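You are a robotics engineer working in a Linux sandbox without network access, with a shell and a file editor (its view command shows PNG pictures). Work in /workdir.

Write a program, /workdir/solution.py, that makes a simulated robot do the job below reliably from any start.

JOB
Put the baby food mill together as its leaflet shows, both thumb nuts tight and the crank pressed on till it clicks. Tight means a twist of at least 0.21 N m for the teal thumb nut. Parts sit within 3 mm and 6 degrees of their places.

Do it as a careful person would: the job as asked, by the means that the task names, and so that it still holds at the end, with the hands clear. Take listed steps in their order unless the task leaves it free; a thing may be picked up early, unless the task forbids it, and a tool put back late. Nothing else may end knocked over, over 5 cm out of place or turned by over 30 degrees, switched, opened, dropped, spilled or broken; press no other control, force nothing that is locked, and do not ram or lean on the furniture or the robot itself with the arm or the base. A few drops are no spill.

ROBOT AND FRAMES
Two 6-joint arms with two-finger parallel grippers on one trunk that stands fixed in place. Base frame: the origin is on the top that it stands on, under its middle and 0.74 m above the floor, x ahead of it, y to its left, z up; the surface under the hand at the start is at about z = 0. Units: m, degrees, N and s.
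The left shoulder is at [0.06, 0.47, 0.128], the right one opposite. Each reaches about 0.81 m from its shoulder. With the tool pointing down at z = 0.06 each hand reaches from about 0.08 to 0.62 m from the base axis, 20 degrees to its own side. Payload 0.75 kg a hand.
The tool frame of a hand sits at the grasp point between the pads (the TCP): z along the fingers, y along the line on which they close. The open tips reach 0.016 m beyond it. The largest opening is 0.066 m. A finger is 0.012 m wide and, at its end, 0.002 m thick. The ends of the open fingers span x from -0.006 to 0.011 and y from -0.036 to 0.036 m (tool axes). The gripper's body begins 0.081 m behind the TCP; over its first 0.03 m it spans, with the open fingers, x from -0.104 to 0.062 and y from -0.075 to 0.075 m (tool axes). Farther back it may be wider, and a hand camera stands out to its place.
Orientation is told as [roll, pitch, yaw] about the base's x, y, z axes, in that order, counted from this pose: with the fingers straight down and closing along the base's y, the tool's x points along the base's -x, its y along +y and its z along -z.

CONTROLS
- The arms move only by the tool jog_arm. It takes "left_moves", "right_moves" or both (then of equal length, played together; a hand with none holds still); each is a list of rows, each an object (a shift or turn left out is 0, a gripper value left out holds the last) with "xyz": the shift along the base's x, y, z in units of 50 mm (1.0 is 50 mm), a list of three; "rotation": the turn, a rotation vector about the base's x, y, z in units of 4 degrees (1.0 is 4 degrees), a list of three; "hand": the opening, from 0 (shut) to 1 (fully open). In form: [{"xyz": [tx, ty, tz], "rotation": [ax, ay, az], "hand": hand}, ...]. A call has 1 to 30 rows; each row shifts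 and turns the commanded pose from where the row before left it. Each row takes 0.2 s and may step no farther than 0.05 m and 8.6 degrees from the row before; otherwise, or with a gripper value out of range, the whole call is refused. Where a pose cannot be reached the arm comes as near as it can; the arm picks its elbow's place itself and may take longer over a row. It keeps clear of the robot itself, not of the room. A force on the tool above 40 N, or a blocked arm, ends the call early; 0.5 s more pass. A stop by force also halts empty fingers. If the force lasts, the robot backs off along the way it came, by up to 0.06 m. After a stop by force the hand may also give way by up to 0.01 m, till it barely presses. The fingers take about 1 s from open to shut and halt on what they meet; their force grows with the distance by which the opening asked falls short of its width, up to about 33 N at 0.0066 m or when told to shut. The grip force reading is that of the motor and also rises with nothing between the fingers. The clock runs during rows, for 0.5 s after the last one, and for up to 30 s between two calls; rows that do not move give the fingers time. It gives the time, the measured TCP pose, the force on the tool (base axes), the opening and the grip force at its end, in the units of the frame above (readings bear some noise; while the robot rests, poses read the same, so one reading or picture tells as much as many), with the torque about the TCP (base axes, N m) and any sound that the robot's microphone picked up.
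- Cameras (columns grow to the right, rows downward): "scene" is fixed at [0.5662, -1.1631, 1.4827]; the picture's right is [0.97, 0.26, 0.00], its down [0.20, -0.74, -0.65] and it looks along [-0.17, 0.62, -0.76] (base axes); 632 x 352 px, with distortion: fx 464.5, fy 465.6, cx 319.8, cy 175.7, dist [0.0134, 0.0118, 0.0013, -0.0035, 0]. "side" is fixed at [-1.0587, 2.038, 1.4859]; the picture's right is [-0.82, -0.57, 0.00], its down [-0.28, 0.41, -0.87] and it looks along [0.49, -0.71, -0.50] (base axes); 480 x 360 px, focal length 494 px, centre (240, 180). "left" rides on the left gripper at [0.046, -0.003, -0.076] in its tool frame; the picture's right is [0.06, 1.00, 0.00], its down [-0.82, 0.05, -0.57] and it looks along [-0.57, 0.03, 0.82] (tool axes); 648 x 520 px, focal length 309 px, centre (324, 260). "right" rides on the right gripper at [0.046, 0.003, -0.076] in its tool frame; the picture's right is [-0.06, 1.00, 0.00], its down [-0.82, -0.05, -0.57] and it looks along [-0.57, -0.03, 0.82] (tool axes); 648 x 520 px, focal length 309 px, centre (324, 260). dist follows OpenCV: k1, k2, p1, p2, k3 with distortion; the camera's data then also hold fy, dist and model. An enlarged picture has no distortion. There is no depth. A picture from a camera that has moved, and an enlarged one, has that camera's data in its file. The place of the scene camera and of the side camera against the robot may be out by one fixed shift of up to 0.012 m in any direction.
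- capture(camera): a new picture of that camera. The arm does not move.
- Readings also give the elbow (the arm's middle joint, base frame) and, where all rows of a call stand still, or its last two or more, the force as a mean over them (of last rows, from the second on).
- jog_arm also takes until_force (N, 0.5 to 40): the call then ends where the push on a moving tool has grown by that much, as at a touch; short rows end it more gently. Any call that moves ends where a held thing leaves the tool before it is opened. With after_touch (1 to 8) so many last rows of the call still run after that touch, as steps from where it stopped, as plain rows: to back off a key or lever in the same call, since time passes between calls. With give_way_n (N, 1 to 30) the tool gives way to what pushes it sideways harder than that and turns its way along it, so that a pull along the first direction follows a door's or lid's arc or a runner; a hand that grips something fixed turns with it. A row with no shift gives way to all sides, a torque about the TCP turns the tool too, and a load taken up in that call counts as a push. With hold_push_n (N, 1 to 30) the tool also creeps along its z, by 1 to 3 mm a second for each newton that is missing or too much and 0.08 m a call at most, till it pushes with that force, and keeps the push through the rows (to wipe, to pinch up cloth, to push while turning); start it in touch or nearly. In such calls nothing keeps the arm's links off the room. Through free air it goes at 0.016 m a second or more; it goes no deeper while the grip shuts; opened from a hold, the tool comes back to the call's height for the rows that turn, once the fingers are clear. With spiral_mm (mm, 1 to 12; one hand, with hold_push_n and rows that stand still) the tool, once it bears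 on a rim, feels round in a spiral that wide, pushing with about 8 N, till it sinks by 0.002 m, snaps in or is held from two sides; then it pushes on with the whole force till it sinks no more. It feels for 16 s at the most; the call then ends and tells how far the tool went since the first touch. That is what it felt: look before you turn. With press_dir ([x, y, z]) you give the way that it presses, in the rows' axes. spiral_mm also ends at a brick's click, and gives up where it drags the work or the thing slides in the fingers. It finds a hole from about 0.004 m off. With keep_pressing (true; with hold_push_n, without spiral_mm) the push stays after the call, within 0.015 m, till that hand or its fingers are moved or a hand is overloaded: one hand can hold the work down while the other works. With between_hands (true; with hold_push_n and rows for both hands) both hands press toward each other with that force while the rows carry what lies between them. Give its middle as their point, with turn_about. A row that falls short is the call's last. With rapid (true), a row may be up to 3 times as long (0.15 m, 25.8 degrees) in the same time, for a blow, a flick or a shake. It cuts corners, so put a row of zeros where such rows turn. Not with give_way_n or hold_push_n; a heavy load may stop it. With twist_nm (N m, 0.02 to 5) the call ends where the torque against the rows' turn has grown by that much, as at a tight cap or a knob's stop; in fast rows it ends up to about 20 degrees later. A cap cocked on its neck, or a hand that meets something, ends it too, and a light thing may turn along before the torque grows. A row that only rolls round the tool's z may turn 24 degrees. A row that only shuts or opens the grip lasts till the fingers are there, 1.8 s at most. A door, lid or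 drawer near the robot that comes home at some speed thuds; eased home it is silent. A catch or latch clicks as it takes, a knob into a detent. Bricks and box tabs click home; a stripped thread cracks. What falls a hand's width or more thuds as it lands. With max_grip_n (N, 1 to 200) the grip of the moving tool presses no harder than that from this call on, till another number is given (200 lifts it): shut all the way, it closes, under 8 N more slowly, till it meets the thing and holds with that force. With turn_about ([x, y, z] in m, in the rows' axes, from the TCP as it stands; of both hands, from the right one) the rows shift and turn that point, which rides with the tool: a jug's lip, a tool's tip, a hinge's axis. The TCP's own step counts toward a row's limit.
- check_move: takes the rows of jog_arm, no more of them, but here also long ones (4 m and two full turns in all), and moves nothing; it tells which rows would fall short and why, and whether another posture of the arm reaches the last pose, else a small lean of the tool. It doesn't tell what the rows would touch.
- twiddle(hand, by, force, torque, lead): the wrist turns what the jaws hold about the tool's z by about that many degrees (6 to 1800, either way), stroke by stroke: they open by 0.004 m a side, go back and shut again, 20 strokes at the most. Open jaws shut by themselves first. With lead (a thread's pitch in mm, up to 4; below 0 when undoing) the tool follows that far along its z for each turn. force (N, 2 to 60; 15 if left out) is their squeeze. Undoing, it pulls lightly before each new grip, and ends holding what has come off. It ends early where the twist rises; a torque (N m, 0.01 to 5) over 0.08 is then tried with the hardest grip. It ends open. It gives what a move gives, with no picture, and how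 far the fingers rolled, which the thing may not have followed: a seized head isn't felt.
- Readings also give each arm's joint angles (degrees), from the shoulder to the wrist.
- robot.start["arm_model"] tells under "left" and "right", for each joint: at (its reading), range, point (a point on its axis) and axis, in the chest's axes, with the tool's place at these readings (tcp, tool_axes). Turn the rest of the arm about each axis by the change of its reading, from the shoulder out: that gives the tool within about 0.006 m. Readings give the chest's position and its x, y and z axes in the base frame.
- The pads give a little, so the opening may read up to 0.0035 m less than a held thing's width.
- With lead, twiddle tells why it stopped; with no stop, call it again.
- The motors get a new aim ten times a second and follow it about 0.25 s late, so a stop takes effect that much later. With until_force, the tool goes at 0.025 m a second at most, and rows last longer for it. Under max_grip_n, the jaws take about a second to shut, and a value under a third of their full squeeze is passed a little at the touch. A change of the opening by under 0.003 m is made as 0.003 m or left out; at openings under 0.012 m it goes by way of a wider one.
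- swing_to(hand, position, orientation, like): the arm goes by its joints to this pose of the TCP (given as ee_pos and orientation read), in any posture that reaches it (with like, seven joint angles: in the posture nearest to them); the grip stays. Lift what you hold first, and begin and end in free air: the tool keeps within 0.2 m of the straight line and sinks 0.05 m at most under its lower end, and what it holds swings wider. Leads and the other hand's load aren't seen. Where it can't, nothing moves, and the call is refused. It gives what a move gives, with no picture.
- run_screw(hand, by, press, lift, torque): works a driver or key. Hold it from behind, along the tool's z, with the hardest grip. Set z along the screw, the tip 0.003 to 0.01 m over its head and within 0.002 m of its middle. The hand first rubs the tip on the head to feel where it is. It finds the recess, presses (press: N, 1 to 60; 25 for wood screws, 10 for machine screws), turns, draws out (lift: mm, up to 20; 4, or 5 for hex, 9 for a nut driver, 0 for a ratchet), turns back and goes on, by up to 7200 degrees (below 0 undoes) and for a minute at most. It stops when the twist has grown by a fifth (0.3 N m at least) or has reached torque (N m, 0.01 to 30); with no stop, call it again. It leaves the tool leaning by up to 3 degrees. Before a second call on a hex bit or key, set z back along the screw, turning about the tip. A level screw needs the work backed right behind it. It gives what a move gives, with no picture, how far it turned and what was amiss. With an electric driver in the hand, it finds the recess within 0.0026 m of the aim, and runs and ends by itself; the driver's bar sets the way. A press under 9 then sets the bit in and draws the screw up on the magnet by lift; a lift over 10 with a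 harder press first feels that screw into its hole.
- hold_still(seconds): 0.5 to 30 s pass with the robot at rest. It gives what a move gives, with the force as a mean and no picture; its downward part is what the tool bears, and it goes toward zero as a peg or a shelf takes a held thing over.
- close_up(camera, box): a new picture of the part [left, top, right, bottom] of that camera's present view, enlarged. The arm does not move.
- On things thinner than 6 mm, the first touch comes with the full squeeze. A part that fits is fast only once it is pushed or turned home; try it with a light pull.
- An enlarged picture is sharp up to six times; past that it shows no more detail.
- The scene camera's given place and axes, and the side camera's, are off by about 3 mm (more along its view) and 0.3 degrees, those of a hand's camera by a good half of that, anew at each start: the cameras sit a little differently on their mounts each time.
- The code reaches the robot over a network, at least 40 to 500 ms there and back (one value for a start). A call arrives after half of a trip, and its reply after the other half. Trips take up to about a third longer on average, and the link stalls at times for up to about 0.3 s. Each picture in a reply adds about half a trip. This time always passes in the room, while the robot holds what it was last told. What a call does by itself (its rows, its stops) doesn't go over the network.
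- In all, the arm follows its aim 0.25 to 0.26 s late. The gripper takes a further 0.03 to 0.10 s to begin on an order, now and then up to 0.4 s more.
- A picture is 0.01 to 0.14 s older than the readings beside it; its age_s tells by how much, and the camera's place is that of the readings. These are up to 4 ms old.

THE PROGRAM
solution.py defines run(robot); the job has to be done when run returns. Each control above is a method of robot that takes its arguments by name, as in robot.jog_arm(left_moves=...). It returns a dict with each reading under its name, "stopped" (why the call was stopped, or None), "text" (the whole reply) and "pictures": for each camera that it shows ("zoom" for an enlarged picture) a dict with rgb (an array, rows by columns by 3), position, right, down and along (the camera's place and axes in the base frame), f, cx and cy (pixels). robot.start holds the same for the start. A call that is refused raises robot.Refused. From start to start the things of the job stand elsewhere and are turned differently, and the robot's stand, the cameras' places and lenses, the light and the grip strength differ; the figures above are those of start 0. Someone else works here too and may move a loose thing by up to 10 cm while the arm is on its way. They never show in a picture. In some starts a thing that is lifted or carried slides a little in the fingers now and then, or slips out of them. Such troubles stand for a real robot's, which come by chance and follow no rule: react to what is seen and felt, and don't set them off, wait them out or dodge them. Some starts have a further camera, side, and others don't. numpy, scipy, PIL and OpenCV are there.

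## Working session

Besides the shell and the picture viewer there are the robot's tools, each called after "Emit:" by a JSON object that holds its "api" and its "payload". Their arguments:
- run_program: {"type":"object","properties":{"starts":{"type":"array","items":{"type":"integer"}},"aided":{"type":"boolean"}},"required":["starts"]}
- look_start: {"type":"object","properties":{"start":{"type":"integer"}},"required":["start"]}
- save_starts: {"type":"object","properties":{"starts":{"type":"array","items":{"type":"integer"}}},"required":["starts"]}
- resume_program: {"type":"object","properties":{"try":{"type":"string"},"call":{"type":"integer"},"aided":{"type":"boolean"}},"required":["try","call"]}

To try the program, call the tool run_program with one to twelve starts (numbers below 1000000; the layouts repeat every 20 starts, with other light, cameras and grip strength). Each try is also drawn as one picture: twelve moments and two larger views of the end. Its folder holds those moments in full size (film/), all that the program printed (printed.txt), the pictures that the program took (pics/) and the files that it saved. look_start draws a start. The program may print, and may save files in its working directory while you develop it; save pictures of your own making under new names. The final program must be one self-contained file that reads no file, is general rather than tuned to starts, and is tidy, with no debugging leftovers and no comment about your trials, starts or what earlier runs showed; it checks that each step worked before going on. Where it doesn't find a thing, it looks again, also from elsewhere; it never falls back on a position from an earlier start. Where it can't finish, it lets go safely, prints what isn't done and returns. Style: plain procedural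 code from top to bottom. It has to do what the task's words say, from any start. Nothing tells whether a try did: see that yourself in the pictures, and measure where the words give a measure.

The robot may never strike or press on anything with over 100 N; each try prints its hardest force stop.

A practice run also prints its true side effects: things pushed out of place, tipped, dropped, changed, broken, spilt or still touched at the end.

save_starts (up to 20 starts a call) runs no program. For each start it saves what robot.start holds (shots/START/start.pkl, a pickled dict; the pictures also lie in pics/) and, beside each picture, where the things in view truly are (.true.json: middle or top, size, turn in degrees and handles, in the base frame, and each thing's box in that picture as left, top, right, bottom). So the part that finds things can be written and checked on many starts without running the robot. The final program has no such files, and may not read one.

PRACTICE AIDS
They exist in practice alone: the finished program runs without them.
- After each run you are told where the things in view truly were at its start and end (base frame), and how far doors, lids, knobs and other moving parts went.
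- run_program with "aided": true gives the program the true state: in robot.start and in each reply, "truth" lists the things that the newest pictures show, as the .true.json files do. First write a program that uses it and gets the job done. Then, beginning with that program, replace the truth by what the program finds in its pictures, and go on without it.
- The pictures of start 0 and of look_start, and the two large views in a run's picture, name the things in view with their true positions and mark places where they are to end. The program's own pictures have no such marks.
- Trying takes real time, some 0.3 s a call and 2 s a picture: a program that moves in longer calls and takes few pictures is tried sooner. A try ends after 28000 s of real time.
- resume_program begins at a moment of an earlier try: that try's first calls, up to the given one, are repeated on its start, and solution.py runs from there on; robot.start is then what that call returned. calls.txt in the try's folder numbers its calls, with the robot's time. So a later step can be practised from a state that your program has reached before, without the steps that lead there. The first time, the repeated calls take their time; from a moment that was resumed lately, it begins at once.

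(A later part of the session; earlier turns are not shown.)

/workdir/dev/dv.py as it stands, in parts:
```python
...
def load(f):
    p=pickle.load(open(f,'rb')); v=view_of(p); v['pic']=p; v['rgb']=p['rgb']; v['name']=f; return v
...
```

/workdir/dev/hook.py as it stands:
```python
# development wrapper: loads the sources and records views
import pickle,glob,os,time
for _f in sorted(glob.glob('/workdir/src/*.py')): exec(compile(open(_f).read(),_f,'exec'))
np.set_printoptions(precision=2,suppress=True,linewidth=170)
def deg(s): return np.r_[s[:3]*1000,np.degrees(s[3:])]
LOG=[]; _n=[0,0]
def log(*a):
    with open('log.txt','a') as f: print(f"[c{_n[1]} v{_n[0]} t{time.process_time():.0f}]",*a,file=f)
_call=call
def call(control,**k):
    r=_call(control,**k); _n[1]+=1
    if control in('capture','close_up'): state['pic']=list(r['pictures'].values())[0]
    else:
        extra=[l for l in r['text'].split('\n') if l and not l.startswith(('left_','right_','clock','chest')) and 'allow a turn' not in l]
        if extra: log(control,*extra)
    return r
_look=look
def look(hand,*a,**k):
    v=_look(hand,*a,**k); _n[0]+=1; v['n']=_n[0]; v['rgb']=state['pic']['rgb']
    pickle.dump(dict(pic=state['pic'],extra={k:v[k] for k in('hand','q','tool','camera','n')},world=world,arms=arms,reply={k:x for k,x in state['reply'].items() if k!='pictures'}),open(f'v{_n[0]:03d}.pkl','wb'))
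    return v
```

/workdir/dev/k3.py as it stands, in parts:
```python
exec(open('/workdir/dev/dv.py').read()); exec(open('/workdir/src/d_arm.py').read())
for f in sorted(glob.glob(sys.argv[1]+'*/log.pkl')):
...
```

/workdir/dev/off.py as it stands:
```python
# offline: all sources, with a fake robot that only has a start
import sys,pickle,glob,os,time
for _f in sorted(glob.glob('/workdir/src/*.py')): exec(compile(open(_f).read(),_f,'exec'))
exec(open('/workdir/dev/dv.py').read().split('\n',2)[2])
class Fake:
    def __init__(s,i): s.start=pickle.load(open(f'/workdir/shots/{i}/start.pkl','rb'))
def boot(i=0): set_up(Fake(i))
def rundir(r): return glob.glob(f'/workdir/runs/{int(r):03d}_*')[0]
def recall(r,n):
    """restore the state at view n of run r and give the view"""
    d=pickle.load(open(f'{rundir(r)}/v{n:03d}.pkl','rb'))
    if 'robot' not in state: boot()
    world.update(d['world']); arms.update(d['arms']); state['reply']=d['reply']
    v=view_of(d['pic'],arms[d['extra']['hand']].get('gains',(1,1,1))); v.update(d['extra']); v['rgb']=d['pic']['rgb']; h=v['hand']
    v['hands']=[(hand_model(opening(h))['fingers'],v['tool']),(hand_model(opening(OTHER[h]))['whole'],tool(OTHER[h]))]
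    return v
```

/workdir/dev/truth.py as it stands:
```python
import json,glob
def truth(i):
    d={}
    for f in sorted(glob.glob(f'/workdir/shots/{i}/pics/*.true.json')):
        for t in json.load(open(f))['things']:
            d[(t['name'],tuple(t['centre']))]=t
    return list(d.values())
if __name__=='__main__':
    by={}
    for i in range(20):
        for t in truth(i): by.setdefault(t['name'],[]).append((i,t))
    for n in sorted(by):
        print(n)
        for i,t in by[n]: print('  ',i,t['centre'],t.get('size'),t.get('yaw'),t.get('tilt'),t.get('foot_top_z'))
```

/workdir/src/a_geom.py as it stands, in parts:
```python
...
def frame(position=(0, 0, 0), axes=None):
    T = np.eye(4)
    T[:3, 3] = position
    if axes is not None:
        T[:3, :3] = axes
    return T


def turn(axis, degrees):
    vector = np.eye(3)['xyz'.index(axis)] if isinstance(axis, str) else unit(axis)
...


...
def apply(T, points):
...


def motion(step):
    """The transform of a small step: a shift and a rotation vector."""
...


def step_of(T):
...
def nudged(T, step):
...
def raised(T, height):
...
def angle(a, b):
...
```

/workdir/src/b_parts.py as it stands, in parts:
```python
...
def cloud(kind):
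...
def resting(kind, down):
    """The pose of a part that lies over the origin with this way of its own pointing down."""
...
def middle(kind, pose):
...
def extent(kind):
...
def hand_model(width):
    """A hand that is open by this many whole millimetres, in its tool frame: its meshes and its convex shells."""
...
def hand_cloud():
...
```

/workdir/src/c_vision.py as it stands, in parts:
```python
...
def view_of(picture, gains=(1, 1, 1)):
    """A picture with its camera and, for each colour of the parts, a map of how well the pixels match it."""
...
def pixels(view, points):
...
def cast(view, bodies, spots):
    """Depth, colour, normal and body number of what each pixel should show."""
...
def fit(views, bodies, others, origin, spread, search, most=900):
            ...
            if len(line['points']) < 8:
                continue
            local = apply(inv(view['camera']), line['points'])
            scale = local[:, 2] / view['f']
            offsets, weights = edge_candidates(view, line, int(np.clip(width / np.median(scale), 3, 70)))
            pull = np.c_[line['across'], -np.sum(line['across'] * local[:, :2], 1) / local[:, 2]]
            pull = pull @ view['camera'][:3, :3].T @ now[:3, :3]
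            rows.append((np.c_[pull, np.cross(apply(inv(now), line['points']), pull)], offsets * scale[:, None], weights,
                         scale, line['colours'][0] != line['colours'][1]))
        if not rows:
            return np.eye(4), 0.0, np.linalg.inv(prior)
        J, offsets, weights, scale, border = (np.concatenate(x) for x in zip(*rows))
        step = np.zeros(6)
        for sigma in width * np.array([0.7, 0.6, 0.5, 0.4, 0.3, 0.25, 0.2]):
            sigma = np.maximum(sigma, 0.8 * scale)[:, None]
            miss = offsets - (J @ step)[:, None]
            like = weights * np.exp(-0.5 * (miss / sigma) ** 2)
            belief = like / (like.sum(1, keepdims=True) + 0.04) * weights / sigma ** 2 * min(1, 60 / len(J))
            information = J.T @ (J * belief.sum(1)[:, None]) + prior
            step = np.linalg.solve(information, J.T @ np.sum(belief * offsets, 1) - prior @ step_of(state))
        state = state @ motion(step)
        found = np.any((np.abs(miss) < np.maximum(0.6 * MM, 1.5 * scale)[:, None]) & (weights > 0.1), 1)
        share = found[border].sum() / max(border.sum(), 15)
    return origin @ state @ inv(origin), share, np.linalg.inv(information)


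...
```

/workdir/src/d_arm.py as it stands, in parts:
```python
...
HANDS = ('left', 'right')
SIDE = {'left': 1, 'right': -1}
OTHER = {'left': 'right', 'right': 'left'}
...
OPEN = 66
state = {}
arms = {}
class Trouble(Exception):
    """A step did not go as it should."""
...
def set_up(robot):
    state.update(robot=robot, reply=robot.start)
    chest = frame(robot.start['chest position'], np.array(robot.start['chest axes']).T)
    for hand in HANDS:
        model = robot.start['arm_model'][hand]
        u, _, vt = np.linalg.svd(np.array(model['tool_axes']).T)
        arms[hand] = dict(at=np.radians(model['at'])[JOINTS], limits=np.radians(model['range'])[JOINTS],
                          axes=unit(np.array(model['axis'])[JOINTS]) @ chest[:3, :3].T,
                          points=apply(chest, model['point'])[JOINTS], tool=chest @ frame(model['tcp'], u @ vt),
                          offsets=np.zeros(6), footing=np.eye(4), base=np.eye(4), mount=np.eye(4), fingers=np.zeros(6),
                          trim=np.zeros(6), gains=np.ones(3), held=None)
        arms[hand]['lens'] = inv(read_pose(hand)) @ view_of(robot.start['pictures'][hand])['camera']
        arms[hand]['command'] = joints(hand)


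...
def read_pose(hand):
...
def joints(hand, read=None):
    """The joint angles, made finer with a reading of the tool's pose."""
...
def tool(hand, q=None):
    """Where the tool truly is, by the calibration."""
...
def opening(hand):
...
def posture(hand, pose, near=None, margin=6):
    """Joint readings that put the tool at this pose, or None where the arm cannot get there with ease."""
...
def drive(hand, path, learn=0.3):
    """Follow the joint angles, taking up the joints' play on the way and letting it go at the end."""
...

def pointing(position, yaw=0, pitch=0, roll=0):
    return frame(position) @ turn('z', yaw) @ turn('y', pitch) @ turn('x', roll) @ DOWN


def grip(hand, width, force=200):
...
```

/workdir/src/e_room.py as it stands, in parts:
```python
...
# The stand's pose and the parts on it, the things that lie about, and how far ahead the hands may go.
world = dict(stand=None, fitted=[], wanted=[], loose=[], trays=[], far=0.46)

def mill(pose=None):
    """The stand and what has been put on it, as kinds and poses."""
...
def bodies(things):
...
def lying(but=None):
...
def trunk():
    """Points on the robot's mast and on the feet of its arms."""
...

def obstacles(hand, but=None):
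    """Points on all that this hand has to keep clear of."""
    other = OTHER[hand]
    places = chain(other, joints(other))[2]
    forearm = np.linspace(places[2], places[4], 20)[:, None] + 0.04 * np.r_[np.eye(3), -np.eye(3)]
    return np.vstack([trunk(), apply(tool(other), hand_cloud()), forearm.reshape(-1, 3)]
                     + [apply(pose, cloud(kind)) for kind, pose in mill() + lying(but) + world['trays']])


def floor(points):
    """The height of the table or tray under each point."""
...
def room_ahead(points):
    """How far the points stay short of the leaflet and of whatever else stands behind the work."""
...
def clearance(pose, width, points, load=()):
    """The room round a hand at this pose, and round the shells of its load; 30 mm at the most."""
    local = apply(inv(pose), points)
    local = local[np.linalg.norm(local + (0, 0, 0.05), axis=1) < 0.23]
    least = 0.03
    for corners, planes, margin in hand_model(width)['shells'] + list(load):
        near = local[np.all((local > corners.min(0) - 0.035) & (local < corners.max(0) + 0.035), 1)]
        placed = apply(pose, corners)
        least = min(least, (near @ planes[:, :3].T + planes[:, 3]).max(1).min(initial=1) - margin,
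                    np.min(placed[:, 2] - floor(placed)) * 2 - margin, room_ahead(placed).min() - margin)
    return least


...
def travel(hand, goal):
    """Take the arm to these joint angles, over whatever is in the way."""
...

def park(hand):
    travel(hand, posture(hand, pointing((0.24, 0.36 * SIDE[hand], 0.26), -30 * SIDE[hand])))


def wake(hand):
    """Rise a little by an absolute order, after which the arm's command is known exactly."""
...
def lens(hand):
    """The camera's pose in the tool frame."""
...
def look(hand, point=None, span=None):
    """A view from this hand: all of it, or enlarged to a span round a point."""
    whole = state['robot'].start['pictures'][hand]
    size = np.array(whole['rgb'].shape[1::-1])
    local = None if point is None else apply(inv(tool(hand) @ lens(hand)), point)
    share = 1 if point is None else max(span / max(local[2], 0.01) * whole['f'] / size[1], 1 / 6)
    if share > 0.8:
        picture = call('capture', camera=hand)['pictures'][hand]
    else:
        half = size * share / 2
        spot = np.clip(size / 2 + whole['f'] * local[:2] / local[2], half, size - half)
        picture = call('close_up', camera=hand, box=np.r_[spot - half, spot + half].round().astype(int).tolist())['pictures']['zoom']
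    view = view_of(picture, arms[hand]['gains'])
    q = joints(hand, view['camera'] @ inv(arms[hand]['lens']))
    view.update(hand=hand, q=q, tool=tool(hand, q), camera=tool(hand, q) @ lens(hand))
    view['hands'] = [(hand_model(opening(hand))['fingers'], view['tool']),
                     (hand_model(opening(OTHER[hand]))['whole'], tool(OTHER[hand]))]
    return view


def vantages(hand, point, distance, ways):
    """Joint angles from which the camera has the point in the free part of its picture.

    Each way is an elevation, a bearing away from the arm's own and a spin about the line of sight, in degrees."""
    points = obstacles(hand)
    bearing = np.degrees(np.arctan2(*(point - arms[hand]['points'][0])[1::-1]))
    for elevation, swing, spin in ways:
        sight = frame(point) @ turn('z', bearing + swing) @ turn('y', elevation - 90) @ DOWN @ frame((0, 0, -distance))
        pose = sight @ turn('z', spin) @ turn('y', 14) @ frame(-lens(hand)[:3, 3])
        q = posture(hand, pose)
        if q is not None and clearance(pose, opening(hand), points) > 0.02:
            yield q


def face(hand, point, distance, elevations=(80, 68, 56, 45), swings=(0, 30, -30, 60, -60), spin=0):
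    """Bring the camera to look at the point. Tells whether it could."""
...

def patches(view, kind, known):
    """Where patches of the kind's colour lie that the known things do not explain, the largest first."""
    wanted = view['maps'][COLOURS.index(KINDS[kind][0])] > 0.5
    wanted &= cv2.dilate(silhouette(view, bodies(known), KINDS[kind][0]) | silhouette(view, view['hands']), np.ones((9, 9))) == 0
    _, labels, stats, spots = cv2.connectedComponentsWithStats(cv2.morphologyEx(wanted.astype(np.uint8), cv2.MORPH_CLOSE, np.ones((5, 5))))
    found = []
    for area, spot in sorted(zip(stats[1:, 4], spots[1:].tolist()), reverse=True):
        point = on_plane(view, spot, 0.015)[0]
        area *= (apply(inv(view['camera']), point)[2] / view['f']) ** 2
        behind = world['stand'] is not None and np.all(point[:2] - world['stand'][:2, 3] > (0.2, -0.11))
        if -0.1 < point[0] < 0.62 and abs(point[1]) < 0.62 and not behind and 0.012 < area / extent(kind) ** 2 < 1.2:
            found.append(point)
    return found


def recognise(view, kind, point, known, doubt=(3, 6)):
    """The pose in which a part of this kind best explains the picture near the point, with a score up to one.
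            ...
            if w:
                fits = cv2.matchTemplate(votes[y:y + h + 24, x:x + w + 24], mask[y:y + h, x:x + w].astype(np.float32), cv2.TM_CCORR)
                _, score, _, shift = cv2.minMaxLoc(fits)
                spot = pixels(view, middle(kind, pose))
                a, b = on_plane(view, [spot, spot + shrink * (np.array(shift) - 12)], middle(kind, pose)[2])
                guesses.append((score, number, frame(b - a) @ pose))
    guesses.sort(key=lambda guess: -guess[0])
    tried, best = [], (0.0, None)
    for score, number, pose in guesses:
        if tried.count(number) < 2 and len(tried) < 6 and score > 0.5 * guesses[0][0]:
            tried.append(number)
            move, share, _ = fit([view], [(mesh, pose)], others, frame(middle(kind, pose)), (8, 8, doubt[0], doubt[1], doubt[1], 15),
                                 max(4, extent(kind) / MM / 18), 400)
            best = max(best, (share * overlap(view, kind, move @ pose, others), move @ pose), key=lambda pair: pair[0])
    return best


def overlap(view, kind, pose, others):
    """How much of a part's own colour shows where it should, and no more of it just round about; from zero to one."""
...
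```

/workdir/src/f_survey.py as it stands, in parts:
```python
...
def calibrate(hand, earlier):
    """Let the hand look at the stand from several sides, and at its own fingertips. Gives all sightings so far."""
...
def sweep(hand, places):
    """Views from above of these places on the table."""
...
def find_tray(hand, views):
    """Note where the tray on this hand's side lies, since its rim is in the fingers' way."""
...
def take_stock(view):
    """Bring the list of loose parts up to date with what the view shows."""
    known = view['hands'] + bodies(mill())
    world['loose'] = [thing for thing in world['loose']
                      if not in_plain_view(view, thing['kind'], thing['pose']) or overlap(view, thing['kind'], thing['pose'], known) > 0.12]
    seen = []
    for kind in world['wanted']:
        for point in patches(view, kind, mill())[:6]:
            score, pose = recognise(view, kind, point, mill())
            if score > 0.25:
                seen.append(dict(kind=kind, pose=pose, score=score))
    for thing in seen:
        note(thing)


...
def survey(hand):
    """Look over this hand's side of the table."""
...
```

```bash
cd /workdir; cat > dev/ed.py <<'E'
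def sub(f,a,b,c=1):
    f='/workdir/src/'+f if '/' not in f else f
    s=open(f).read(); assert a in s,(f,a); open(f,'w').write(s.replace(a,b,c))
E
python - <<'E'
exec(open('/workdir/dev/ed.py').read())
sub('e_room.py','''        behind = world['stand'] is not None and np.all(point[:2] - world['stand'][:2, 3] > (0.2, -0.11))
        if -0.1 < point[0] < 0.62 and abs(point[1]) < 0.62 and not behind and 0.012 < area / extent(kind) ** 2 < 1.2:
            found.append(point)
    return found
''','''        if on_table(point) and 0.012 < area / extent(kind) ** 2 < 1.2:
            found.append(point)
    return found
''')
sub('e_room.py','''def patches(view''','''def on_table(point):
    """Whether a part could lie here: not on the robot, not on the leaflet and not beyond the hands' reach."""
    behind = world['stand'] is not None and np.all(point[:2] - world['stand'][:2, 3] > (0.19, -0.11))
    on_robot = np.hypot(*point[:2]) < 0.06 or any(np.hypot(*(point - arms[hand]['points'][0])[:2]) < 0.105 for hand in HANDS)
    return -0.1 < point[0] < 0.62 and abs(point[1]) < 0.58 and not behind and not on_robot


def patches(view''')
sub('e_room.py','''            best = max(best, (share * overlap(view, kind, move @ pose, others), move @ pose), key=lambda pair: pair[0])
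''','''            score = share * overlap(view, kind, move @ pose, others) * (0.88 if number else 1)
            best = max(best, (score, move @ pose), key=lambda pair: pair[0])
''')
sub('e_room.py','''    for score, number, pose in guesses:
        if tried.count(number) < 2 and len(tried) < 6 and score > 0.5 * guesses[0][0]:
''','''    for score, number, pose in guesses:
        if tried.count(number) < 2 and score > 0.4 * guesses[0][0]:
''')
sub('c_vision.py','''line['colours'][0] != line['colours'][1]))''','''np.where(line['colours'][0] != line['colours'][1], 1, 0.3 * line['jump'])))''')
sub('c_vision.py','''(weights > 0.1), 1)
        share = found[border].sum() / max(border.sum(), 15)''','''(weights > 0.1 * border[:, None]), 1)
        share = found @ border / max(border.sum(), 15)''')
sub('f_survey.py',"if score > 0.25:","if score > 0.25 and on_table(middle(kind, pose)):")
sub('e_room.py','''def obstacles(hand, but=None):
    """Points on all that this hand has to keep clear of."""
''','''def scenery(but=None):
    """Points on all that stands still."""
    return np.vstack([trunk()] + [apply(pose, cloud(kind)) for kind, pose in mill() + lying(but) + world['trays']])


def obstacles(hand):
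    """Points on all that this hand has to keep clear of."""
''')
sub('e_room.py','''    return np.vstack([trunk(), apply(tool(other), hand_cloud()), forearm.reshape(-1, 3)]
                     + [apply(pose, cloud(kind)) for kind, pose in mill() + lying(but) + world['trays']])
''','''    return np.vstack([scenery(), apply(tool(other), hand_cloud()), forearm.reshape(-1, 3)])
''')
sub('e_room.py','''def park(hand):
    travel(hand, posture(hand, pointing((0.24, 0.36 * SIDE[hand], 0.26), -30 * SIDE[hand])))
''','''def park(hand):
    pose = pointing((0.24, 0.36 * SIDE[hand], 0.26), -30 * SIDE[hand])
    if np.linalg.norm(gap(tool(hand), pose)[:3]) > 0.02:
        travel(hand, posture(hand, pose))
''')
sub('d_arm.py','''def pointing(''','''def glide(hand, pose, speed=0.06, learn=0.3):
    """Move the tool in a straight line. Gives what is left of the way: a shift and a rotation vector."""
    start, path = tool(hand), [joints(hand)]
    step = gap(start, pose)
    count = int(max(np.linalg.norm(step[:3]) / (0.2 * speed), np.degrees(np.linalg.norm(step[3:])) / 5)) + 1
    for k in range(1, count + 1):
        path.append(posture(hand, nudged(start, step * k / count), path[-1], 0))
        if path[-1] is None:
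            raise Trouble(f'the {hand} arm is at the end of its reach')
    drive(hand, path[1:], learn)
    return gap(tool(hand), pose)


def pointing(''')
sub('e_room.py','''def vantages(hand, point, distance, ways):''','''def vantages(hand, point, distance, ways, more=np.zeros((0, 3))):''')
sub('e_room.py','''    points = obstacles(hand)
    bearing''','''    points = np.vstack([obstacles(hand), more])
    bearing''')
E
cat > src/g_plan.py <<'E'


# ---------------------------------------------------------------- choosing a grasp

ANY = tuple(range(0, 360, 15))
ACROSS = (0, 180)

# Where the pads may take each kind: the point, the bearings about the part's axis, the width and the cost of this choice.
GRASPS = dict(
    cup=[((0, 0, 40), ANY, 54, 0)],
    hopper=[((x, 0, 48), ACROSS, 21, 0) for x in (-POST, POST)],
    sieve=[((0, 0, 12), ANY, 14, 0)],
    paddle=[((0, 0, 45), ANY, 8, 0), ((0, 0, 57), ANY, 8, 0.3), ((0, 0, 34), ANY, 8, 0.3)],
    sleeve=[((0, 0, 15), ANY, 18, 0)],
    bridge=[((x, 0, 8), ACROSS, 16, abs(x) / 25) for x in (-24, 24, -45, 45)],
    nut=[((0, 0, 10), ANY, 29, 0)],
    crank=[((0, 0, 14), ACROSS, 25, 0), ((36, 0, 35), ANY, 16, 1)])
SQUEEZE = dict(cup=14)


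def effort(hand, pose, width, points, *shifts):
    """How awkward it is for the hand to be at this pose and to go by each of the shifts; infinite if it cannot."""
    q = posture(hand, pose) if pose[2, 2] < -0.15 else None
    if q is None or any(posture(hand, frame(shift) @ pose, q, 3) is None for shift in shifts):
        return np.inf
    room = clearance(pose, width, points) / MM
    elbow, roll, _, spin = np.degrees(q[2:])
    cost = (max(0, 7 - room) / 2.5) ** 2 + (max(0, 50 - elbow) / 20) ** 2 + (roll / 60) ** 2 + (spin / 150) ** 2
    return cost if room > 1 else np.inf


def near(points, pose):
    return points[np.linalg.norm(points - pose[:3, 3], axis=1) < 0.3]


def best_goal(hand, grip_pose, width, goals, rise, points, memory):
    """Of the goals, each a cost and a pose for a part held thus, the easiest for the hand, with its whole cost."""
    best = (np.inf, None)
    for cost, goal in goals:
        if cost < best[0]:
            pose = goal @ inv(grip_pose)
            key = (hand, width, np.round(pose * 2000).astype(int).tobytes())
            if key not in memory:
                memory[key] = effort(hand, pose, width + 8, points, rise * UP)
            best = min(best, (cost + memory[key], goal), key=lambda pair: pair[0])
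    return best


def choose(thing, goals, rise, hands=HANDS, tilts=(0, 8, 16, 25, 35, 45, 55, 65, 80)):
    """The hand and the grasp that best take a part to one of the goals and from this height above it; or None."""
    kind, pose = thing['kind'], thing['pose']
    up = pose[2, :3]
    level = np.degrees(np.arctan2(up[1], up[0])) % 15 if np.hypot(up[0], up[1]) > 0.3 else 0
    options = []
    for (point, bearings, width, cost), tilt, (depth, shallow) in product(
            GRASPS[kind], {sign * tilt for tilt in tilts for sign in (1, -1)}, ((6, 0), (3.5, 0.8), (1.5, 2.5))):
        pad = frame(np.array([0.5 if kind == 'nut' else PAD, 0, TIP - depth]) * MM)
        for bearing in bearings:
            grasp = frame(np.array(point) * MM) @ turn('z', bearing + level * (bearings is ANY)) @ turn('y', tilt) @ DOWN @ inv(pad)
            _, roll, slant = (pose @ grasp)[2, :3]
            if slant < -0.3 and abs(roll) < 0.3:
                options.append((cost + shallow + (tilt / 40) ** 2 + 2 * (1 + slant) + 12 * roll ** 2, width, grasp))
    options.sort(key=lambda option: option[0])
    here, there = near(scenery(), pose), near(scenery(thing), goals[0][1])
    best, memory = dict(cost=30), {}
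    for (cost, width, grasp), hand in product(options, hands):
        at = pose @ grasp
        for spread, narrow in ((min(width + 20, OPEN), 0), (width + 9, 1)):
            if cost + narrow < best['cost']:
                taking = cost + narrow + effort(hand, at, spread, here, 0.03 * UP, -0.06 * at[:3, 2])
                if taking < best['cost']:
                    placing, goal = best_goal(hand, inv(grasp), width, goals, rise, there, memory)
                    if taking + placing < best['cost']:
                        best = dict(cost=taking + placing, hand=hand, grasp=grasp, width=width, spread=spread, goal=goal)
    return best if 'hand' in best else None


def spun(kind, pose):
    """The goals that a pose stands for, as the part may be turned about the upright; the leaflet's way comes first."""
    spins = sorted(ACROSS if kind in ('hopper', 'bridge') else ANY, key=lambda spin: min(spin, 360 - spin))
    off = dict(paddle=lambda spin: min(spin % 180, -spin % 180), crank=lambda spin: min(spin, 360 - spin)).get(kind, lambda spin: 0)
    return [(np.sign(off(spin)) * 2 + off(spin) / 90, pose @ turn('z', spin)) for spin in spins]


def free_places(thing, attitude):
    """Goals on the bare table, within reach of both arms, where a part can be set down in this attitude."""
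    points = scenery(thing)
    points = points[points[:, 2] < 0.1]
    radius = np.linalg.norm(apply(attitude, MESHES[thing['kind']]['points'])[:, :2], axis=1).max()
    places = []
    for x, y in product(np.arange(0.1, 0.46, 0.015), np.arange(-0.2, 0.2, 0.015)):
        place = np.array([[x, y, 0]])
        room = min(np.linalg.norm((points - place)[:, :2], axis=1).min(), room_ahead(place)[0]) - radius
        reach = max(np.linalg.norm((place - arms[hand]['points'][0])[0, :2]) for hand in HANDS)
        if room > 0.004 and not floor(place)[0] and np.linalg.norm(place - thing['pose'][:3, 3]) > 0.02:
            places.append((max(0, 0.04 - room) / 0.02 + max(0, reach - 0.5) / 0.03, x, y))
    return [(cost, frame((x, y, 0)) @ turn('z', spin) @ attitude) for cost, x, y in sorted(places)[:1] for spin in ANY]
E
cat > dev/r3.py <<'E'
exec(open('/workdir/dev/off.py').read())
from truth import truth
short={'green catch cup':'cup','orange mill hopper':'hopper','cream mill bridge':'bridge','teal thumb nut':'nut','green spacer sleeve':'sleeve','sieve disc':'sieve','yellow mill paddle':'paddle','red mill crank':'crank'}
STEPS=[('cup',0,17.3,7),('hopper',0,72,75),('sieve',0,79,45),('paddle',0,82,45),('sleeve',0,103,55),('bridge',0,129,29),('nut',-POST,141,13),('nut',POST,141,13),('crank',0,143,15)]
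def layout(i,side=1):
    boot(i); world.update(fitted=[],loose=[],trays=[])
    for t in truth(i):
        c=np.array(t['centre'])
        if 'stand' in t['name']: world['stand']=frame(c*(1,1,0))@turn('z',-90); world['far']=c[0]+0.228
        if 'tray' in t['name']: world['trays'].append(('left tray' if c[1]>0 else 'right tray',frame(c*(1,1,0))))
        k=short.get(t['name'])
        if k:
            R=turn('z',t['yaw'])@turn('x',t['tilt']*side)
            P=frame(c-middle(k,R))@R
            z=apply(P,MESHES[k]['points']); P=raised(P,max(0,(floor(z)-z[:,2]).max()))
            world['loose'].append(dict(kind=k,pose=P,score=1))
if __name__=='__main__':
  for i in map(int,sys.argv[1:]):
    layout(i,1 if i%2 else -1); out=[]; t0=time.time()
    for k,x,z,e in STEPS:
        th=[t for t in world['loose'] if t['kind']==k][0]
        goal=world['stand']@frame((x*MM,0,z*MM))
        kw=dict(tilts=(0,)) if k=='nut' else {}
        p=choose(th,spun(k,goal),(e+15)*MM,**kw); s=k
        if p is None:
            p=choose(th,free_places(th,resting(k,(0,0,-1))),0.03)
            if p is None: out.append(k+' FAIL'); world['loose']=[t for t in world['loose'] if t is not th]; continue
            s+=f" via{(p['goal'][:2,3]*1000).round().astype(int).tolist()} {p['cost']:.1f}"; th['pose']=p['goal']
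            p=choose(th,spun(k,goal),(e+15)*MM,**kw)
        if p is None: out.append(s+' FAIL2')
        else:
            out.append(f"{s} {p['hand'][0]} {p['cost']:.1f} t{angle(p['grasp'][:3,2],-UP):.0f}"+(f" s{np.degrees(step_of(inv(goal)@p['goal'])[5]):.0f}" if k in('paddle','crank') else ''))
        world['fitted'].append((k,inv(world['stand'])@(p['goal'] if p else goal))); world['loose']=[t for t in world['loose'] if t is not th]
    print(i,' | '.join(out),f'{time.time()-t0:.0f}s',flush=True)
E
cd dev; export OMP_NUM_THREADS=1; (python r3.py 0 1 2 3 4 5 6 7 8 9 > o1.txt 2>&1 &  python r3.py 10 11 12 13 14 15 16 17 18 19 > o2.txt 2>&1; wait); cat o1.txt o2.txt
```

```text
0 cup l 0.3 t0 | hopper l 0.3 t8 | sieve r 4.9 t16 | paddle r 0.3 t16 s0 | sleeve r 0.3 t16 | bridge r 2.2 t8 | nut via[100, -20] 0.3 FAIL2 | nut r 0.6 t0 | crank FAIL 21s
1 cup l 0.3 t0 | hopper l 0.3 t0 | sieve r 1.2 t0 | paddle r 0.1 t8 s0 | sleeve r 0.2 t8 | bridge r 1.9 t0 | nut via[100, -20] 0.3 FAIL2 | nut r 0.8 t0 | crank l 15.3 t80 s15 12s
2 cup l 0.3 t0 | hopper l 0.3 t0 | sieve r 1.2 t0 | paddle r 1.8 t25 s180 | sleeve r 0.0 t0 | bridge r 1.8 t0 | nut via[100, -20] 1.1 FAIL2 | nut r 0.7 t0 | crank FAIL 19s
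3 cup l 0.3 t0 | hopper l 0.3 t8 | sieve r 4.9 t16 | paddle r 1.9 t16 s180 | sleeve r 0.7 t16 | bridge r 2.3 t8 | nut via[100, -20] 0.3 FAIL2 | nut r 0.6 t0 | crank FAIL 34s
4 cup l 0.3 t0 | hopper l 0.3 t8 | sieve r 4.9 t16 | paddle r 1.9 t25 s0 | sleeve r 0.3 t16 | bridge r 2.2 t8 | nut via[100, -20] 0.3 FAIL2 | nut r 0.7 t0 | crank l 5.0 t45 s0 30s
5 cup l 0.3 t0 | hopper l 0.3 t0 | sieve r 1.2 t0 | paddle r 0.8 t25 s180 | sleeve r 0.1 t8 | bridge r 1.9 t0 | nut via[100, -20] 0.3 FAIL2 | nut r 0.7 t0 | crank l 7.7 t45 s120 17s
6 cup l 0.3 t0 | hopper l 0.3 t8 | sieve r 5.0 t16 | paddle r 0.2 t16 s0 | sleeve r 0.3 t16 | bridge r 2.2 t8 | nut via[100, -20] 0.3 FAIL2 | nut r 0.6 t0 | crank l 5.2 t45 s0 24s
7 cup l 0.3 t0 | hopper l 0.2 t0 | sieve r 1.2 t0 | paddle r 0.1 t0 s0 | sleeve r 0.0 t0 | bridge r 1.8 t0 | nut via[100, -20] 1.1 FAIL2 | nut r 0.7 t0 | crank l 13.5 t80 s45 16s
8 cup l 0.3 t0 | hopper l 0.3 t8 | sieve r 5.0 t16 | paddle r 0.5 t16 s180 | sleeve r 0.4 t16 | bridge r 2.2 t8 | nut via[100, -20] 0.3 FAIL2 | nut r 0.6 t0 | crank l 5.7 t45 s0 26s
9 cup l 0.3 t0 | hopper l 0.3 t8 | sieve r 4.9 t16 | paddle FAIL | sleeve r 0.4 t16 | bridge r 2.2 t8 | nut via[100, -20] 0.3 FAIL2 | nut r 0.6 t0 | crank FAIL 30s
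10 cup l 0.3 t0 | hopper l 0.2 t0 | sieve r 1.2 t0 | paddle FAIL | sleeve r 0.0 t0 | bridge r 1.8 t0 | nut via[100, -20] 1.1 FAIL2 | nut r 0.6 t0 | crank l 6.8 t45 s-75 22s
11 cup l 0.3 t0 | hopper l 0.3 t0 | sieve r 1.2 t0 | paddle r 0.1 t8 s180 | sleeve r 0.7 t25 | bridge r 1.9 t0 | nut via[100, -20] 0.3 FAIL2 | nut r 0.6 t0 | crank l 7.5 t45 s120 17s
12 cup l 0.3 t0 | hopper l 0.3 t8 | sieve r 4.9 t16 | paddle r 4.8 t35 s180 | sleeve r 0.3 t16 | bridge r 2.2 t8 | nut via[100, -20] 0.3 FAIL2 | nut r 0.7 t0 | crank l 13.0 t80 s15 32s
13 cup l 0.3 t0 | hopper l 0.2 t0 | sieve r 1.2 t0 | paddle r 0.3 t8 s180 | sleeve r 0.0 t0 | bridge r 1.8 t0 | nut via[100, -20] 1.1 FAIL2 | nut r 0.6 t0 | crank l 0.2 t0 s0 14s
14 cup l 0.3 t0 | hopper l 0.3 t8 | sieve r 4.9 t16 | paddle r 0.5 t16 s0 | sleeve r 0.4 t16 | bridge r 2.2 t8 | nut via[100, -20] 0.3 FAIL2 | nut r 0.6 t0 | crank FAIL 27s
15 cup l 0.3 t0 | hopper l 0.2 t0 | sieve r 1.2 t0 | paddle r 0.1 t0 s180 | sleeve r 1.1 t25 | bridge r 1.8 t0 | nut via[100, -20] 1.1 FAIL2 | nut r 0.6 t0 | crank l 7.7 t45 s0 16s
16 cup l 0.3 t0 | hopper l 0.3 t8 | sieve r 4.9 t16 | paddle r 0.8 t25 s180 | sleeve r 2.2 t25 | bridge r 2.2 t8 | nut via[100, -20] 0.3 FAIL2 | nut r 0.6 t0 | crank l 7.8 t45 s0 31s
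17 cup l 0.3 t0 | hopper l 0.3 t8 | sieve r 4.9 t16 | paddle FAIL | sleeve r 0.6 t16 | bridge r 4.6 t8 | nut via[100, -20] 0.3 FAIL2 | nut r 0.7 t0 | crank l 0.3 t0 s0 29s
18 cup l 0.3 t0 | hopper l 0.2 t0 | sieve r 2.1 t0 | paddle r 0.6 t25 s180 | sleeve r 0.0 t0 | bridge r 1.8 t0 | nut via[100, -20] 3.1 FAIL2 | nut r 1.1 t0 | crank l 8.0 t55 s15 23s
19 cup l 0.3 t0 | hopper l 0.3 t8 | sieve r 4.9 t16 | paddle r 0.6 t16 s0 | sleeve r 0.3 t16 | bridge r 2.2 t8 | nut via[100, -20] 0.3 FAIL2 | nut r 0.7 t0 | crank l 8.1 t45 s30 30s
```

```bash
cd /workdir; python - <<'E'
exec(open('/workdir/dev/ed.py').read())
sub('e_room.py',"np.min(placed[:, 2] - floor(placed)) * 2 - margin,","np.min(placed[:, 2] - floor(placed) + MM) * 2 - margin,")
s=open('/workdir/src/g_plan.py').read()
s=s[:s.index('def free_places')]+'''def free_places(thing, attitude):
    """Goals on the bare table, within reach of both arms, where a part can be set down in this attitude."""
    points = scenery(thing)
    radius = np.linalg.norm(apply(attitude, MESHES[thing['kind']]['points'])[:, :2], axis=1).max()
    needed = np.where(points[:, 2] < 0.08, radius, 0.06)
    places = []
    for x, y in product(np.arange(0.1, 0.46, 0.015), np.arange(-0.2, 0.2, 0.015)):
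        place = np.array([[x, y, 0]])
        room = min((np.hypot(*(points - place)[:, :2].T) - needed).min(), room_ahead(place)[0] - max(radius, 0.06))
        reach = max(np.hypot(*(place - arms[hand]['points'][0])[0, :2]) for hand in HANDS)
        if room > 0.004 and not floor(place)[0]:
            places.append((max(0, 0.04 - room) / 0.02 + max(0, reach - 0.5) / 0.03, x, y))
    goals = [frame((x, y, 0)) @ turn('z', spin) @ attitude for _, x, y in sorted(places)[:1] for spin in ANY]
    shoulder = arms['left' if thing['kind'] == 'crank' else 'right']['points'][0]
    return sorted(((angle(goal[:3, 2], shoulder - goal[:3, 3]) / 10 * (abs(goal[2, 2]) < 0.8), goal) for goal in goals), key=lambda pair: pair[0])
'''
open('/workdir/src/g_plan.py','w').write(s)
sub('/workdir/dev/r3.py',"p=choose(th,free_places(th,resting(k,(0,0,-1))),0.03)","p=choose(th,free_places(th,resting(k,-th['pose'][2,:3] if k in('crank','paddle') else (0,0,-1))),0.03)")
sub('/workdir/dev/r3.py',"        if p is None:\n            p=choose","        if p is None or p['cost']>12:\n            p=choose")
sub('/workdir/dev/r3.py',"        else:\n            out.append(f","        elif p['cost']>3 or k=='nut' or 'via' in s:\n            out.append(f")
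E
cd dev; export OMP_NUM_THREADS=1; (python r3.py 0 1 2 3 9 7 > o1.txt 2>&1 &  python r3.py 10 12 14 17 18 > o2.txt 2>&1; wait); cat o1.txt o2.txt
```

```text
0 sieve r 4.9 t16 | nut via[145, -20] 0.0 l 0.6 t0 | nut r 0.6 t0 | crank FAIL 17s
1 nut via[145, -20] 0.0 l 0.6 t0 | nut r 0.8 t0 | crank via[166, -38] 12.1 l 9.5 t65 s15 12s
2 nut via[115, 25] 3.0 l 1.4 t0 | nut r 0.7 t0 | crank FAIL 21s
3 sieve r 4.9 t16 | nut via[145, -20] 0.0 l 0.6 t0 | nut r 0.6 t0 | crank FAIL 30s
9 sieve r 4.9 t16 | paddle via[155, 46] 9.0 FAIL2 | nut via[145, -20] 0.0 l 0.6 t0 | nut r 0.6 t0 | crank FAIL 28s
7 nut via[115, 25] 0.1 l 1.4 t0 | nut r 0.7 t0 | crank via[110, -2] 14.3 l 10.2 t55 s45 17s
10 paddle FAIL | nut via[115, 25] 0.2 l 1.4 t0 | nut r 0.6 t0 | crank l 6.8 t45 s-75 17s
12 sieve r 4.9 t16 | paddle r 4.8 t35 s180 | nut via[145, -20] 0.0 l 0.6 t0 | nut r 0.7 t0 | crank via[150, -47] 12.6 l 7.2 t65 s0 32s
14 sieve r 4.9 t16 | nut via[145, -20] 0.0 l 0.6 t0 | nut r 0.6 t0 | crank FAIL 23s
17 sieve r 4.9 t16 | paddle FAIL | bridge r 3.7 t8 | nut via[145, -20] 0.0 l 0.6 t0 | nut r 0.7 t0 25s
18 nut via[115, 25] 0.9 l 1.4 t0 | nut r 1.1 t0 | crank l 7.9 t55 s15 15s
```

```bash
cd /workdir; cat > src/h_pick.py <<'E'


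# ---------------------------------------------------------------- taking and setting down

def forget(thing):
    world['loose'] = [other for other in world['loose'] if other is not thing]


def close_look(hand, kind, pose):
    return look(hand, middle(kind, pose), 1.3 * extent(kind) + 0.02)


def inspect(thing):
    """Look closely at a part that was seen before, and note just how it lies. Tells whether it is still there."""
    kind, point = thing['kind'], middle(thing['kind'], thing['pose'])
    for hand in sorted(HANDS, key=lambda hand: -point[1] * SIDE[hand]):
        park(OTHER[hand])
        for elevations, swings in (((62, 72, 52), (0, 30, -30, 60, -60)), ((50, 40, 75), (45, -45, 20, -20))):
            if face(hand, point, 0.15 + 0.6 * extent(kind), elevations, swings):
                view = close_look(hand, kind, thing['pose'])
                score, pose = max([recognise(view, kind, at, mill()) for at in patches(view, kind, mill())[:1] + [point]],
                                  key=lambda pair: pair[0])
                if score > 0.5:
                    thing.update(pose=pose, score=score)
                    return True
                take_stock(look(hand))
                if not any(other is thing for other in world['loose']):
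                    return False
    forget(thing)
    return False


def find(kind, towards):
    """A loose part of this kind, freshly seen; of several, the one nearest to a point."""
    places = [(hand, (x, y * SIDE[hand])) for y in (0.08, 0.28, 0.45) for x in (0.15, 0.3, 0.43) for hand in HANDS]
    for _ in range(40):
        things = [thing for thing in world['loose'] if thing['kind'] == kind]
        if things:
            thing = min(things, key=lambda thing: np.linalg.norm(thing['pose'][:3, 3] - towards) + (thing['score'] < 0.5))
            if inspect(thing):
                return thing
        elif places:
            hand, place = min(places, key=lambda pair: np.linalg.norm(pair[1] - world['last'][:2]))
            places.remove((hand, place))
            park(OTHER[hand])
            for view in sweep(hand, [place]):
                take_stock(view)
    raise Trouble(f'the {kind} is nowhere to be seen')


def sharpen(hand, thing):
    """Refine where a part lies, as the hand comes near it."""
    kind, pose = thing['kind'], thing['pose']
    view = close_look(hand, kind, pose)
    others = view['hands'] + bodies(mill() + lying(thing))
    move, share, _ = fit([view], bodies([(kind, pose)]), others, frame(middle(kind, pose)), (3, 3, 2, 1.5, 1.5, 3), 5)
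    if share * overlap(view, kind, move @ pose, others) < 0.4:
        raise Trouble(f'the {kind} is not where it was')
    thing['pose'] = move @ pose


def holds(hand):
    held = arms[hand]['held']
    return held is not None and abs(opening(hand) - held['width']) < 5


def see_load(hand, views):
    """Measure how the part sits in the fingers. Gives its pose."""
    held = arms[hand]['held']
    if not holds(hand):
        raise Trouble(f"the {held['kind']} has left the fingers")
    kind, pose = held['kind'], tool(hand) @ held['grip']
    others = [(hand_model(opening(hand))['fingers'], tool(hand))] + bodies(mill())
    pads = tool(hand) @ frame((PAD * MM, 0, (TIP - 4) * MM))
    for spread, search in (((2, 1, 2, 3, 4, 3), 3), ((6, 1, 6, 6, 15, 10), 12)):
        move, share, _ = fit(views, bodies([(kind, pose)]), others, pads, spread, search)
        if share > 0.55:
            held['grip'] = inv(tool(hand)) @ move @ pose
            return move @ pose
    raise Trouble(f'the {kind} does not sit in the fingers as it should')


def pick(thing, plan):
    hand, grasp, kind = plan['hand'], plan['grasp'], thing['kind']
    park(OTHER[hand])
    grip(hand, plan['spread'])
    travel(hand, posture(hand, thing['pose'] @ grasp @ frame((0, 0, -0.06))))
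    for back in (0.022, 0):
        sharpen(hand, thing)
        miss = glide(hand, thing['pose'] @ grasp @ frame((0, 0, -back)), learn=0.3 * (back > 0))
    for _ in range(2):
        if np.abs(miss[:3]).max() > 1.3 * MM:
            miss = glide(hand, thing['pose'] @ grasp, learn=0)
    if np.linalg.norm(miss[:3]) > 4 * MM:
        raise Trouble(f'the fingers do not get round the {kind}')
    arms[hand]['held'] = dict(kind=kind, width=plan['width'], grip=inv(tool(hand)) @ thing['pose'])
    world['last'] = thing['pose'][:3, 3]
    grip(hand, 0, SQUEEZE.get(kind, 200))
    if not holds(hand):
        raise Trouble(f'the fingers have missed the {kind}')
    forget(thing)
    glide(hand, raised(tool(hand), 0.03), learn=0)
    see_load(hand, [look(hand)])


def let_go(hand):
    """Open the fingers a little and draw them off the part."""
    grip(hand, max(opening(hand), arms[hand]['held']['width']) + 9)
    arms[hand]['held'] = None
    glide(hand, tool(hand) @ frame((0, 0, -0.03)))


def carry_to(hand, goals, height):
    """Bring the held part over the easiest of the goals. Gives that goal."""
    held = arms[hand]['held']
    goal = best_goal(hand, held['grip'], held['width'], goals, height, scenery(), {})[1]
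    if goal is None:
        raise Trouble(f"the {held['kind']} is held so that it cannot be put in place")
    travel(hand, posture(hand, raised(goal, height) @ inv(held['grip'])))
    return goal


def set_down(hand, goals):
    held = arms[hand]['held']
    goal = carry_to(hand, goals, 0.02)
    see_load(hand, [look(hand)])
    for height in (4 * MM, -1 * MM):
        glide(hand, raised(goal, height) @ inv(held['grip']), 0.04, 0.3 * (height > 0))
    world['loose'].append(dict(kind=held['kind'], pose=goal, score=0.9))
    let_go(hand)
E
cat > src/i_fit.py <<'E'


# ---------------------------------------------------------------- putting a part in its place

# For each kind: the height of its seat, the part that it goes into or onto, and the heights over its seat at which it is
# first held, at which it meets that part, and at which it is checked on the way down.
FITS = dict(
    cup=(17.3, 'stand', 20, 6.5, ()),
    hopper=(72, 'stand', 88, 75, (70, 55, 40, 20)),
    sieve=(79, 'hopper', 60, 8, ()),
    paddle=(82, 'sieve', 55, 14, (9,)),
    sleeve=(103, 'paddle', 68, 55, (50, 38, 20)),
    bridge=(129, 'stand', 42, 29, (22, 14, 7)),
    nut=(141, 'stand', 25, 13, ()),
    crank=(143, 'paddle', 27, 15, ()))


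def seat_of(kind, x):
    """Where a part belongs, given how the one under it truly sits."""
    height, under = FITS[kind][:2]
    offset = next((seat[:3, 3] for name, seat in world['fitted'] if name == under), np.zeros(3))
    return world['stand'] @ frame((offset[0] + x * MM, offset[1], height * MM))


def register(view, spread=(1.5, 1.5, 1.5, 0.3, 0.3, 0.3), search=3):
    """Correct the calibration of the view's hand, for its present posture, by how the mill shows in the view."""
    held = [(arm['held']['kind'], tool(hand) @ arm['held']['grip']) for hand, arm in arms.items() if arm['held']]
    move, share, _ = fit([view], bodies(mill()), view['hands'] + bodies(held), raised(world['stand'], 0.08), spread, search)
    if share > 0.35:
        arms[view['hand']]['base'] = inv(move) @ arms[view['hand']]['base']
        view.update(camera=inv(move) @ view['camera'], tool=inv(move) @ view['tool'])
        view['hands'][0] = (view['hands'][0][0], view['tool'])
    return view


def follow_stand(view):
    """Note where the stand is now, should it have been pushed."""
    held = [(arm['held']['kind'], tool(hand) @ arm['held']['grip']) for hand, arm in arms.items() if arm['held']]
    move, share, _ = fit([view], bodies(mill()), view['hands'] + bodies(held), world['stand'], (10, 10, 1.5, 0.3, 0.3, 5), 10)
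    step = step_of(inv(world['stand']) @ move @ world['stand'])
    if share > 0.45 and np.linalg.norm(step * (1, 1, 0, 0, 0, 0.1)) > 2 * MM:
        world['stand'] = world['stand'] @ motion(step * (1, 1, 0, 0, 0, 1))


def watch(hand, kind, goal):
    """Bring this hand's camera to where it best sees the other hand put a part in its place."""
    other, entry = OTHER[hand], FITS[kind][3] * MM
    marks = cloud(kind)[::len(cloud(kind)) // 50]
    poses = [raised(goal, height) for height in (0, entry)]
    tools = [pose @ inv(arms[other]['held']['grip']) for pose in poses]
    point, best = middle(kind, poses[1]), (-1, None)
    ways = product((12, 25, 40, 55, 68), (0, 25, -25, 50, -50), (0,))
    for q in vantages(hand, point, 0.24, ways, np.vstack([apply(pose, hand_cloud()) for pose in tools])):
        view = dict(camera=tool(hand, q) @ lens(hand), f=1, centre=0)
        score = 0.5 * np.sin(np.radians(angle(view['camera'][:3, 3] - point, (tools[1] @ lens(other))[:3, 3] - point)))
        for pose, holder in zip(poses, tools):
            points = apply(pose, marks)
            depth = cast(view, [(hand_model(opening(other))['whole'], holder)] + bodies(mill()), pixels(view, points))[0]
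            score += np.mean(depth > apply(inv(view['camera']), points)[:, 2])
        best = max(best, (score, q), key=lambda pair: pair[0])
    if best[1] is None:
        raise Trouble(f'the {hand} hand finds no place to watch from')
    travel(hand, best[1])
    view = look(hand, middle('stand', world['stand']), 0.24)
    follow_stand(view)
    register(view)


def both_views(hand, kind, pose):
    """Views of a part at the mill from the working hand and from the watching one."""
    side = look(OTHER[hand], middle(kind, pose), max(0.11, extent(kind)))
    views = [register(look(hand)), register(side, (0.5, 0.5, 0.5, 0.1, 0.1, 0.1), 2)]
    side['hands'][1] = (side['hands'][1][0], tool(hand))
    return views


def alike(goal, pose):
    """The goal, turned about its axis to the bearing that the pose has."""
    R = goal[:3, :3].T @ pose[:3, :3]
    return goal @ turn('z', np.degrees(np.arctan2(R[1, 0] - R[0, 1], R[0, 0] + R[1, 1])))


def line_up(hand, kind, goal, height):
    """Hold the part just over its place, and right on its axis, as both cameras see it."""
    held = arms[hand]['held']
    for count in range(5):
        pose = see_load(hand, both_views(hand, kind, tool(hand) @ held['grip']))
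        goal = goal if kind in ('hopper', 'bridge') else alike(goal, pose)
        miss = gap(pose, raised(goal, height))
        if np.linalg.norm(miss * (1, 1, 0.3, 0.03, 0.03, 0.05)) < (1.2 + 0.3 * count) * MM:
            break
        glide(hand, raised(goal, max(height, pose[2, 3] - goal[2, 3] - 0.03)) @ inv(held['grip']))
    return goal


def lower(hand, kind, goal, heights):
    """Lower the part by stages. Tells whether it went all the way without meeting anything."""
    for height in heights:
        miss = glide(hand, raised(goal, height * MM) @ inv(arms[hand]['held']['grip']), 0.03, 0)
        if miss[2] < -3 * MM:
            return False
    return True


def insert(hand, kind, x):
    """Put the held part in its place and let go."""
    _, _, first, entry, stages = FITS[kind]
    spin = inv(world['stand']) @ carry_to(hand, spun(kind, seat_of(kind, x)), first * MM)
    watch(OTHER[hand], kind, world['stand'] @ spin)
    goal = world['stand'] @ spin
    for _ in range(3):
        goal = line_up(hand, kind, goal, (entry + 3.5) * MM)
        if lower(hand, kind, goal, stages + (1, -1)):
            break
        glide(hand, raised(goal, (entry + 5) * MM) @ inv(arms[hand]['held']['grip']), 0.04, 0)
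    else:
        raise Trouble(f'the {kind} does not go into its place')
    see_load(hand, both_views(hand, kind, goal))
    let_go(hand)
    return goal


def check_seat(hand, kind, goal):
    """Make sure that the part sits in its place, and note it as a part of the mill."""
    views = both_views(hand, kind, goal)
    others = views[0]['hands'][:1] + bodies(mill())
    move, share, _ = fit(views, bodies([(kind, goal)]), others, goal, (2, 2, 6, 3, 3, 5), 5)
    pose = move @ goal
    log('seat', kind, round(share, 2), deg(step_of(inv(world['stand']) @ pose)))
    world['fitted'].append((kind, inv(world['stand']) @ pose))
E
sed -i "s/trays=\[\], far=0.46)/trays=[], last=np.zeros(3), far=0.46)/" src/e_room.py
cat >> dev/hook.py <<'E'
def _wrap(name,show):
    f=globals()[name]
    def g(*a,**k):
        try: r=f(*a,**k)
        except Trouble as e:
            if not getattr(e,'seen',0): log('!!',name,e); e.seen=1
            raise
        s=show(r,*a,**k)
        if s is not None: log(name,*s)
        return r
    globals()[name]=g
def _rel(p): return deg(step_of(inv(world['stand'])@p)).round(1)
_wrap('glide',lambda r,h,*a,**k:(h[0],deg(r).round(1),'F',np.round(state['reply'][h+'_wrist_force'])))
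_wrap('grip',lambda r,h,w,*a:(h[0],w,'->',state['reply'][h+'_grip_width']*1000,state['reply'][h+'_grasp_force']))
_wrap('inspect',lambda r,t:(t['kind'],r,round(t['score'],2),(middle(t['kind'],t['pose'])*1000).round(),'up',t['pose'][2,:3]))
_wrap('sharpen',lambda r,h,t:(round(state['share'],2),(middle(t['kind'],t['pose'])*1000).round(1),t['pose'][2,:3]))
_wrap('choose',lambda r,t,*a,**k:(t['kind'],r and (r['hand'],round(r['cost'],1),'w',r['width'],r['spread'],'tilt',round(angle(r['grasp'][:3,2],-UP)),(apply(r['grasp'],(PAD*MM,0,TIP*MM))*1000).round(1).tolist())))
_fit=fit
def fit(*a,**k):
    r=_fit(*a,**k); state['share']=float(r[1]); state['move']=r[0]; return r
_see=see_load
def see_load(h,v):
    g=arms[h]['held']['grip']; pads=frame((PAD*MM,0,(TIP-4)*MM)); r=_see(h,v)
    log('load',round(state['share'],2),'slid',deg(step_of(inv(pads)@arms[h]['held']['grip']@inv(g)@pads)).round(1),'at',_rel(r)); return r
_wrap('see_load',lambda *a:None)
_wrap('register',lambda r,v,*a:(v['hand'][0],round(state['share'],2),deg(step_of(inv(raised(world['stand'],0.08))@state['move']@raised(world['stand'],0.08))).round(1)))
for _k in('travel','pick','insert','find','carry_to','watch'): _wrap(_k,lambda *a,**k:None)
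def mark(name):
    """a checkpoint for resume_program"""
    log('MARK',name); pickle.dump(dict(world=world,arms=arms,n=_n[1],name=name),open(f'mark_{name}.pkl','wb'))
def restore(robot,run,name):
    d=pickle.load(open(glob.glob(f'/workdir/runs/{run}*')[0]+f'/mark_{name}.pkl','rb')); world.update(d['world']); arms.update(d['arms']); state.update(robot=robot,reply=robot.start); _n[1]=d['n']
E
python - <<'E'
exec(open('/workdir/dev/ed.py').read())
sub('e_room.py',"""    whole = state['robot'].start['pictures'][hand]
    size = np.array(whole['rgb'].shape[1::-1])
""","""    size, f = arms[hand]['size'], arms[hand]['f']
""")
sub('e_room.py',"whole['f']","f",2)
sub('d_arm.py',"""        arms[hand]['lens'] = inv(read_pose(hand)) @ view_of(robot.start['pictures'][hand])['camera']
        arms[hand]['command'] = joints(hand)
""","""        view = view_of(robot.start['pictures'][hand])
        arms[hand].update(lens=inv(read_pose(hand)) @ view['camera'], size=view['size'], f=view['f'], command=joints(hand))
""")
E
cat > solution.py <<'E'
exec(open('/workdir/dev/hook.py').read())
def run(robot):
    set_up(robot)
    for h in HANDS: wake(h)
    for h in HANDS[::-1]: park(h)
    world['wanted']=list(KINDS)[1:]
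    s=[]
    for h in HANDS[::-1]:
        s=calibrate(h,s)
        find_tray(h,survey(h)); park(h)
    for kind in ('cup','hopper','sieve','paddle','sleeve','bridge'):
        mark(kind)
        thing=find(kind,world['stand'][:3,3])
        plan=choose(thing,spun(kind,seat_of(kind,0)),FITS[kind][2]*MM)
        pick(thing,plan)
        goal=insert(plan['hand'],kind,0)
        check_seat(plan['hand'],kind,goal)
    mark('nut')
E
```

```text
(no output)
```

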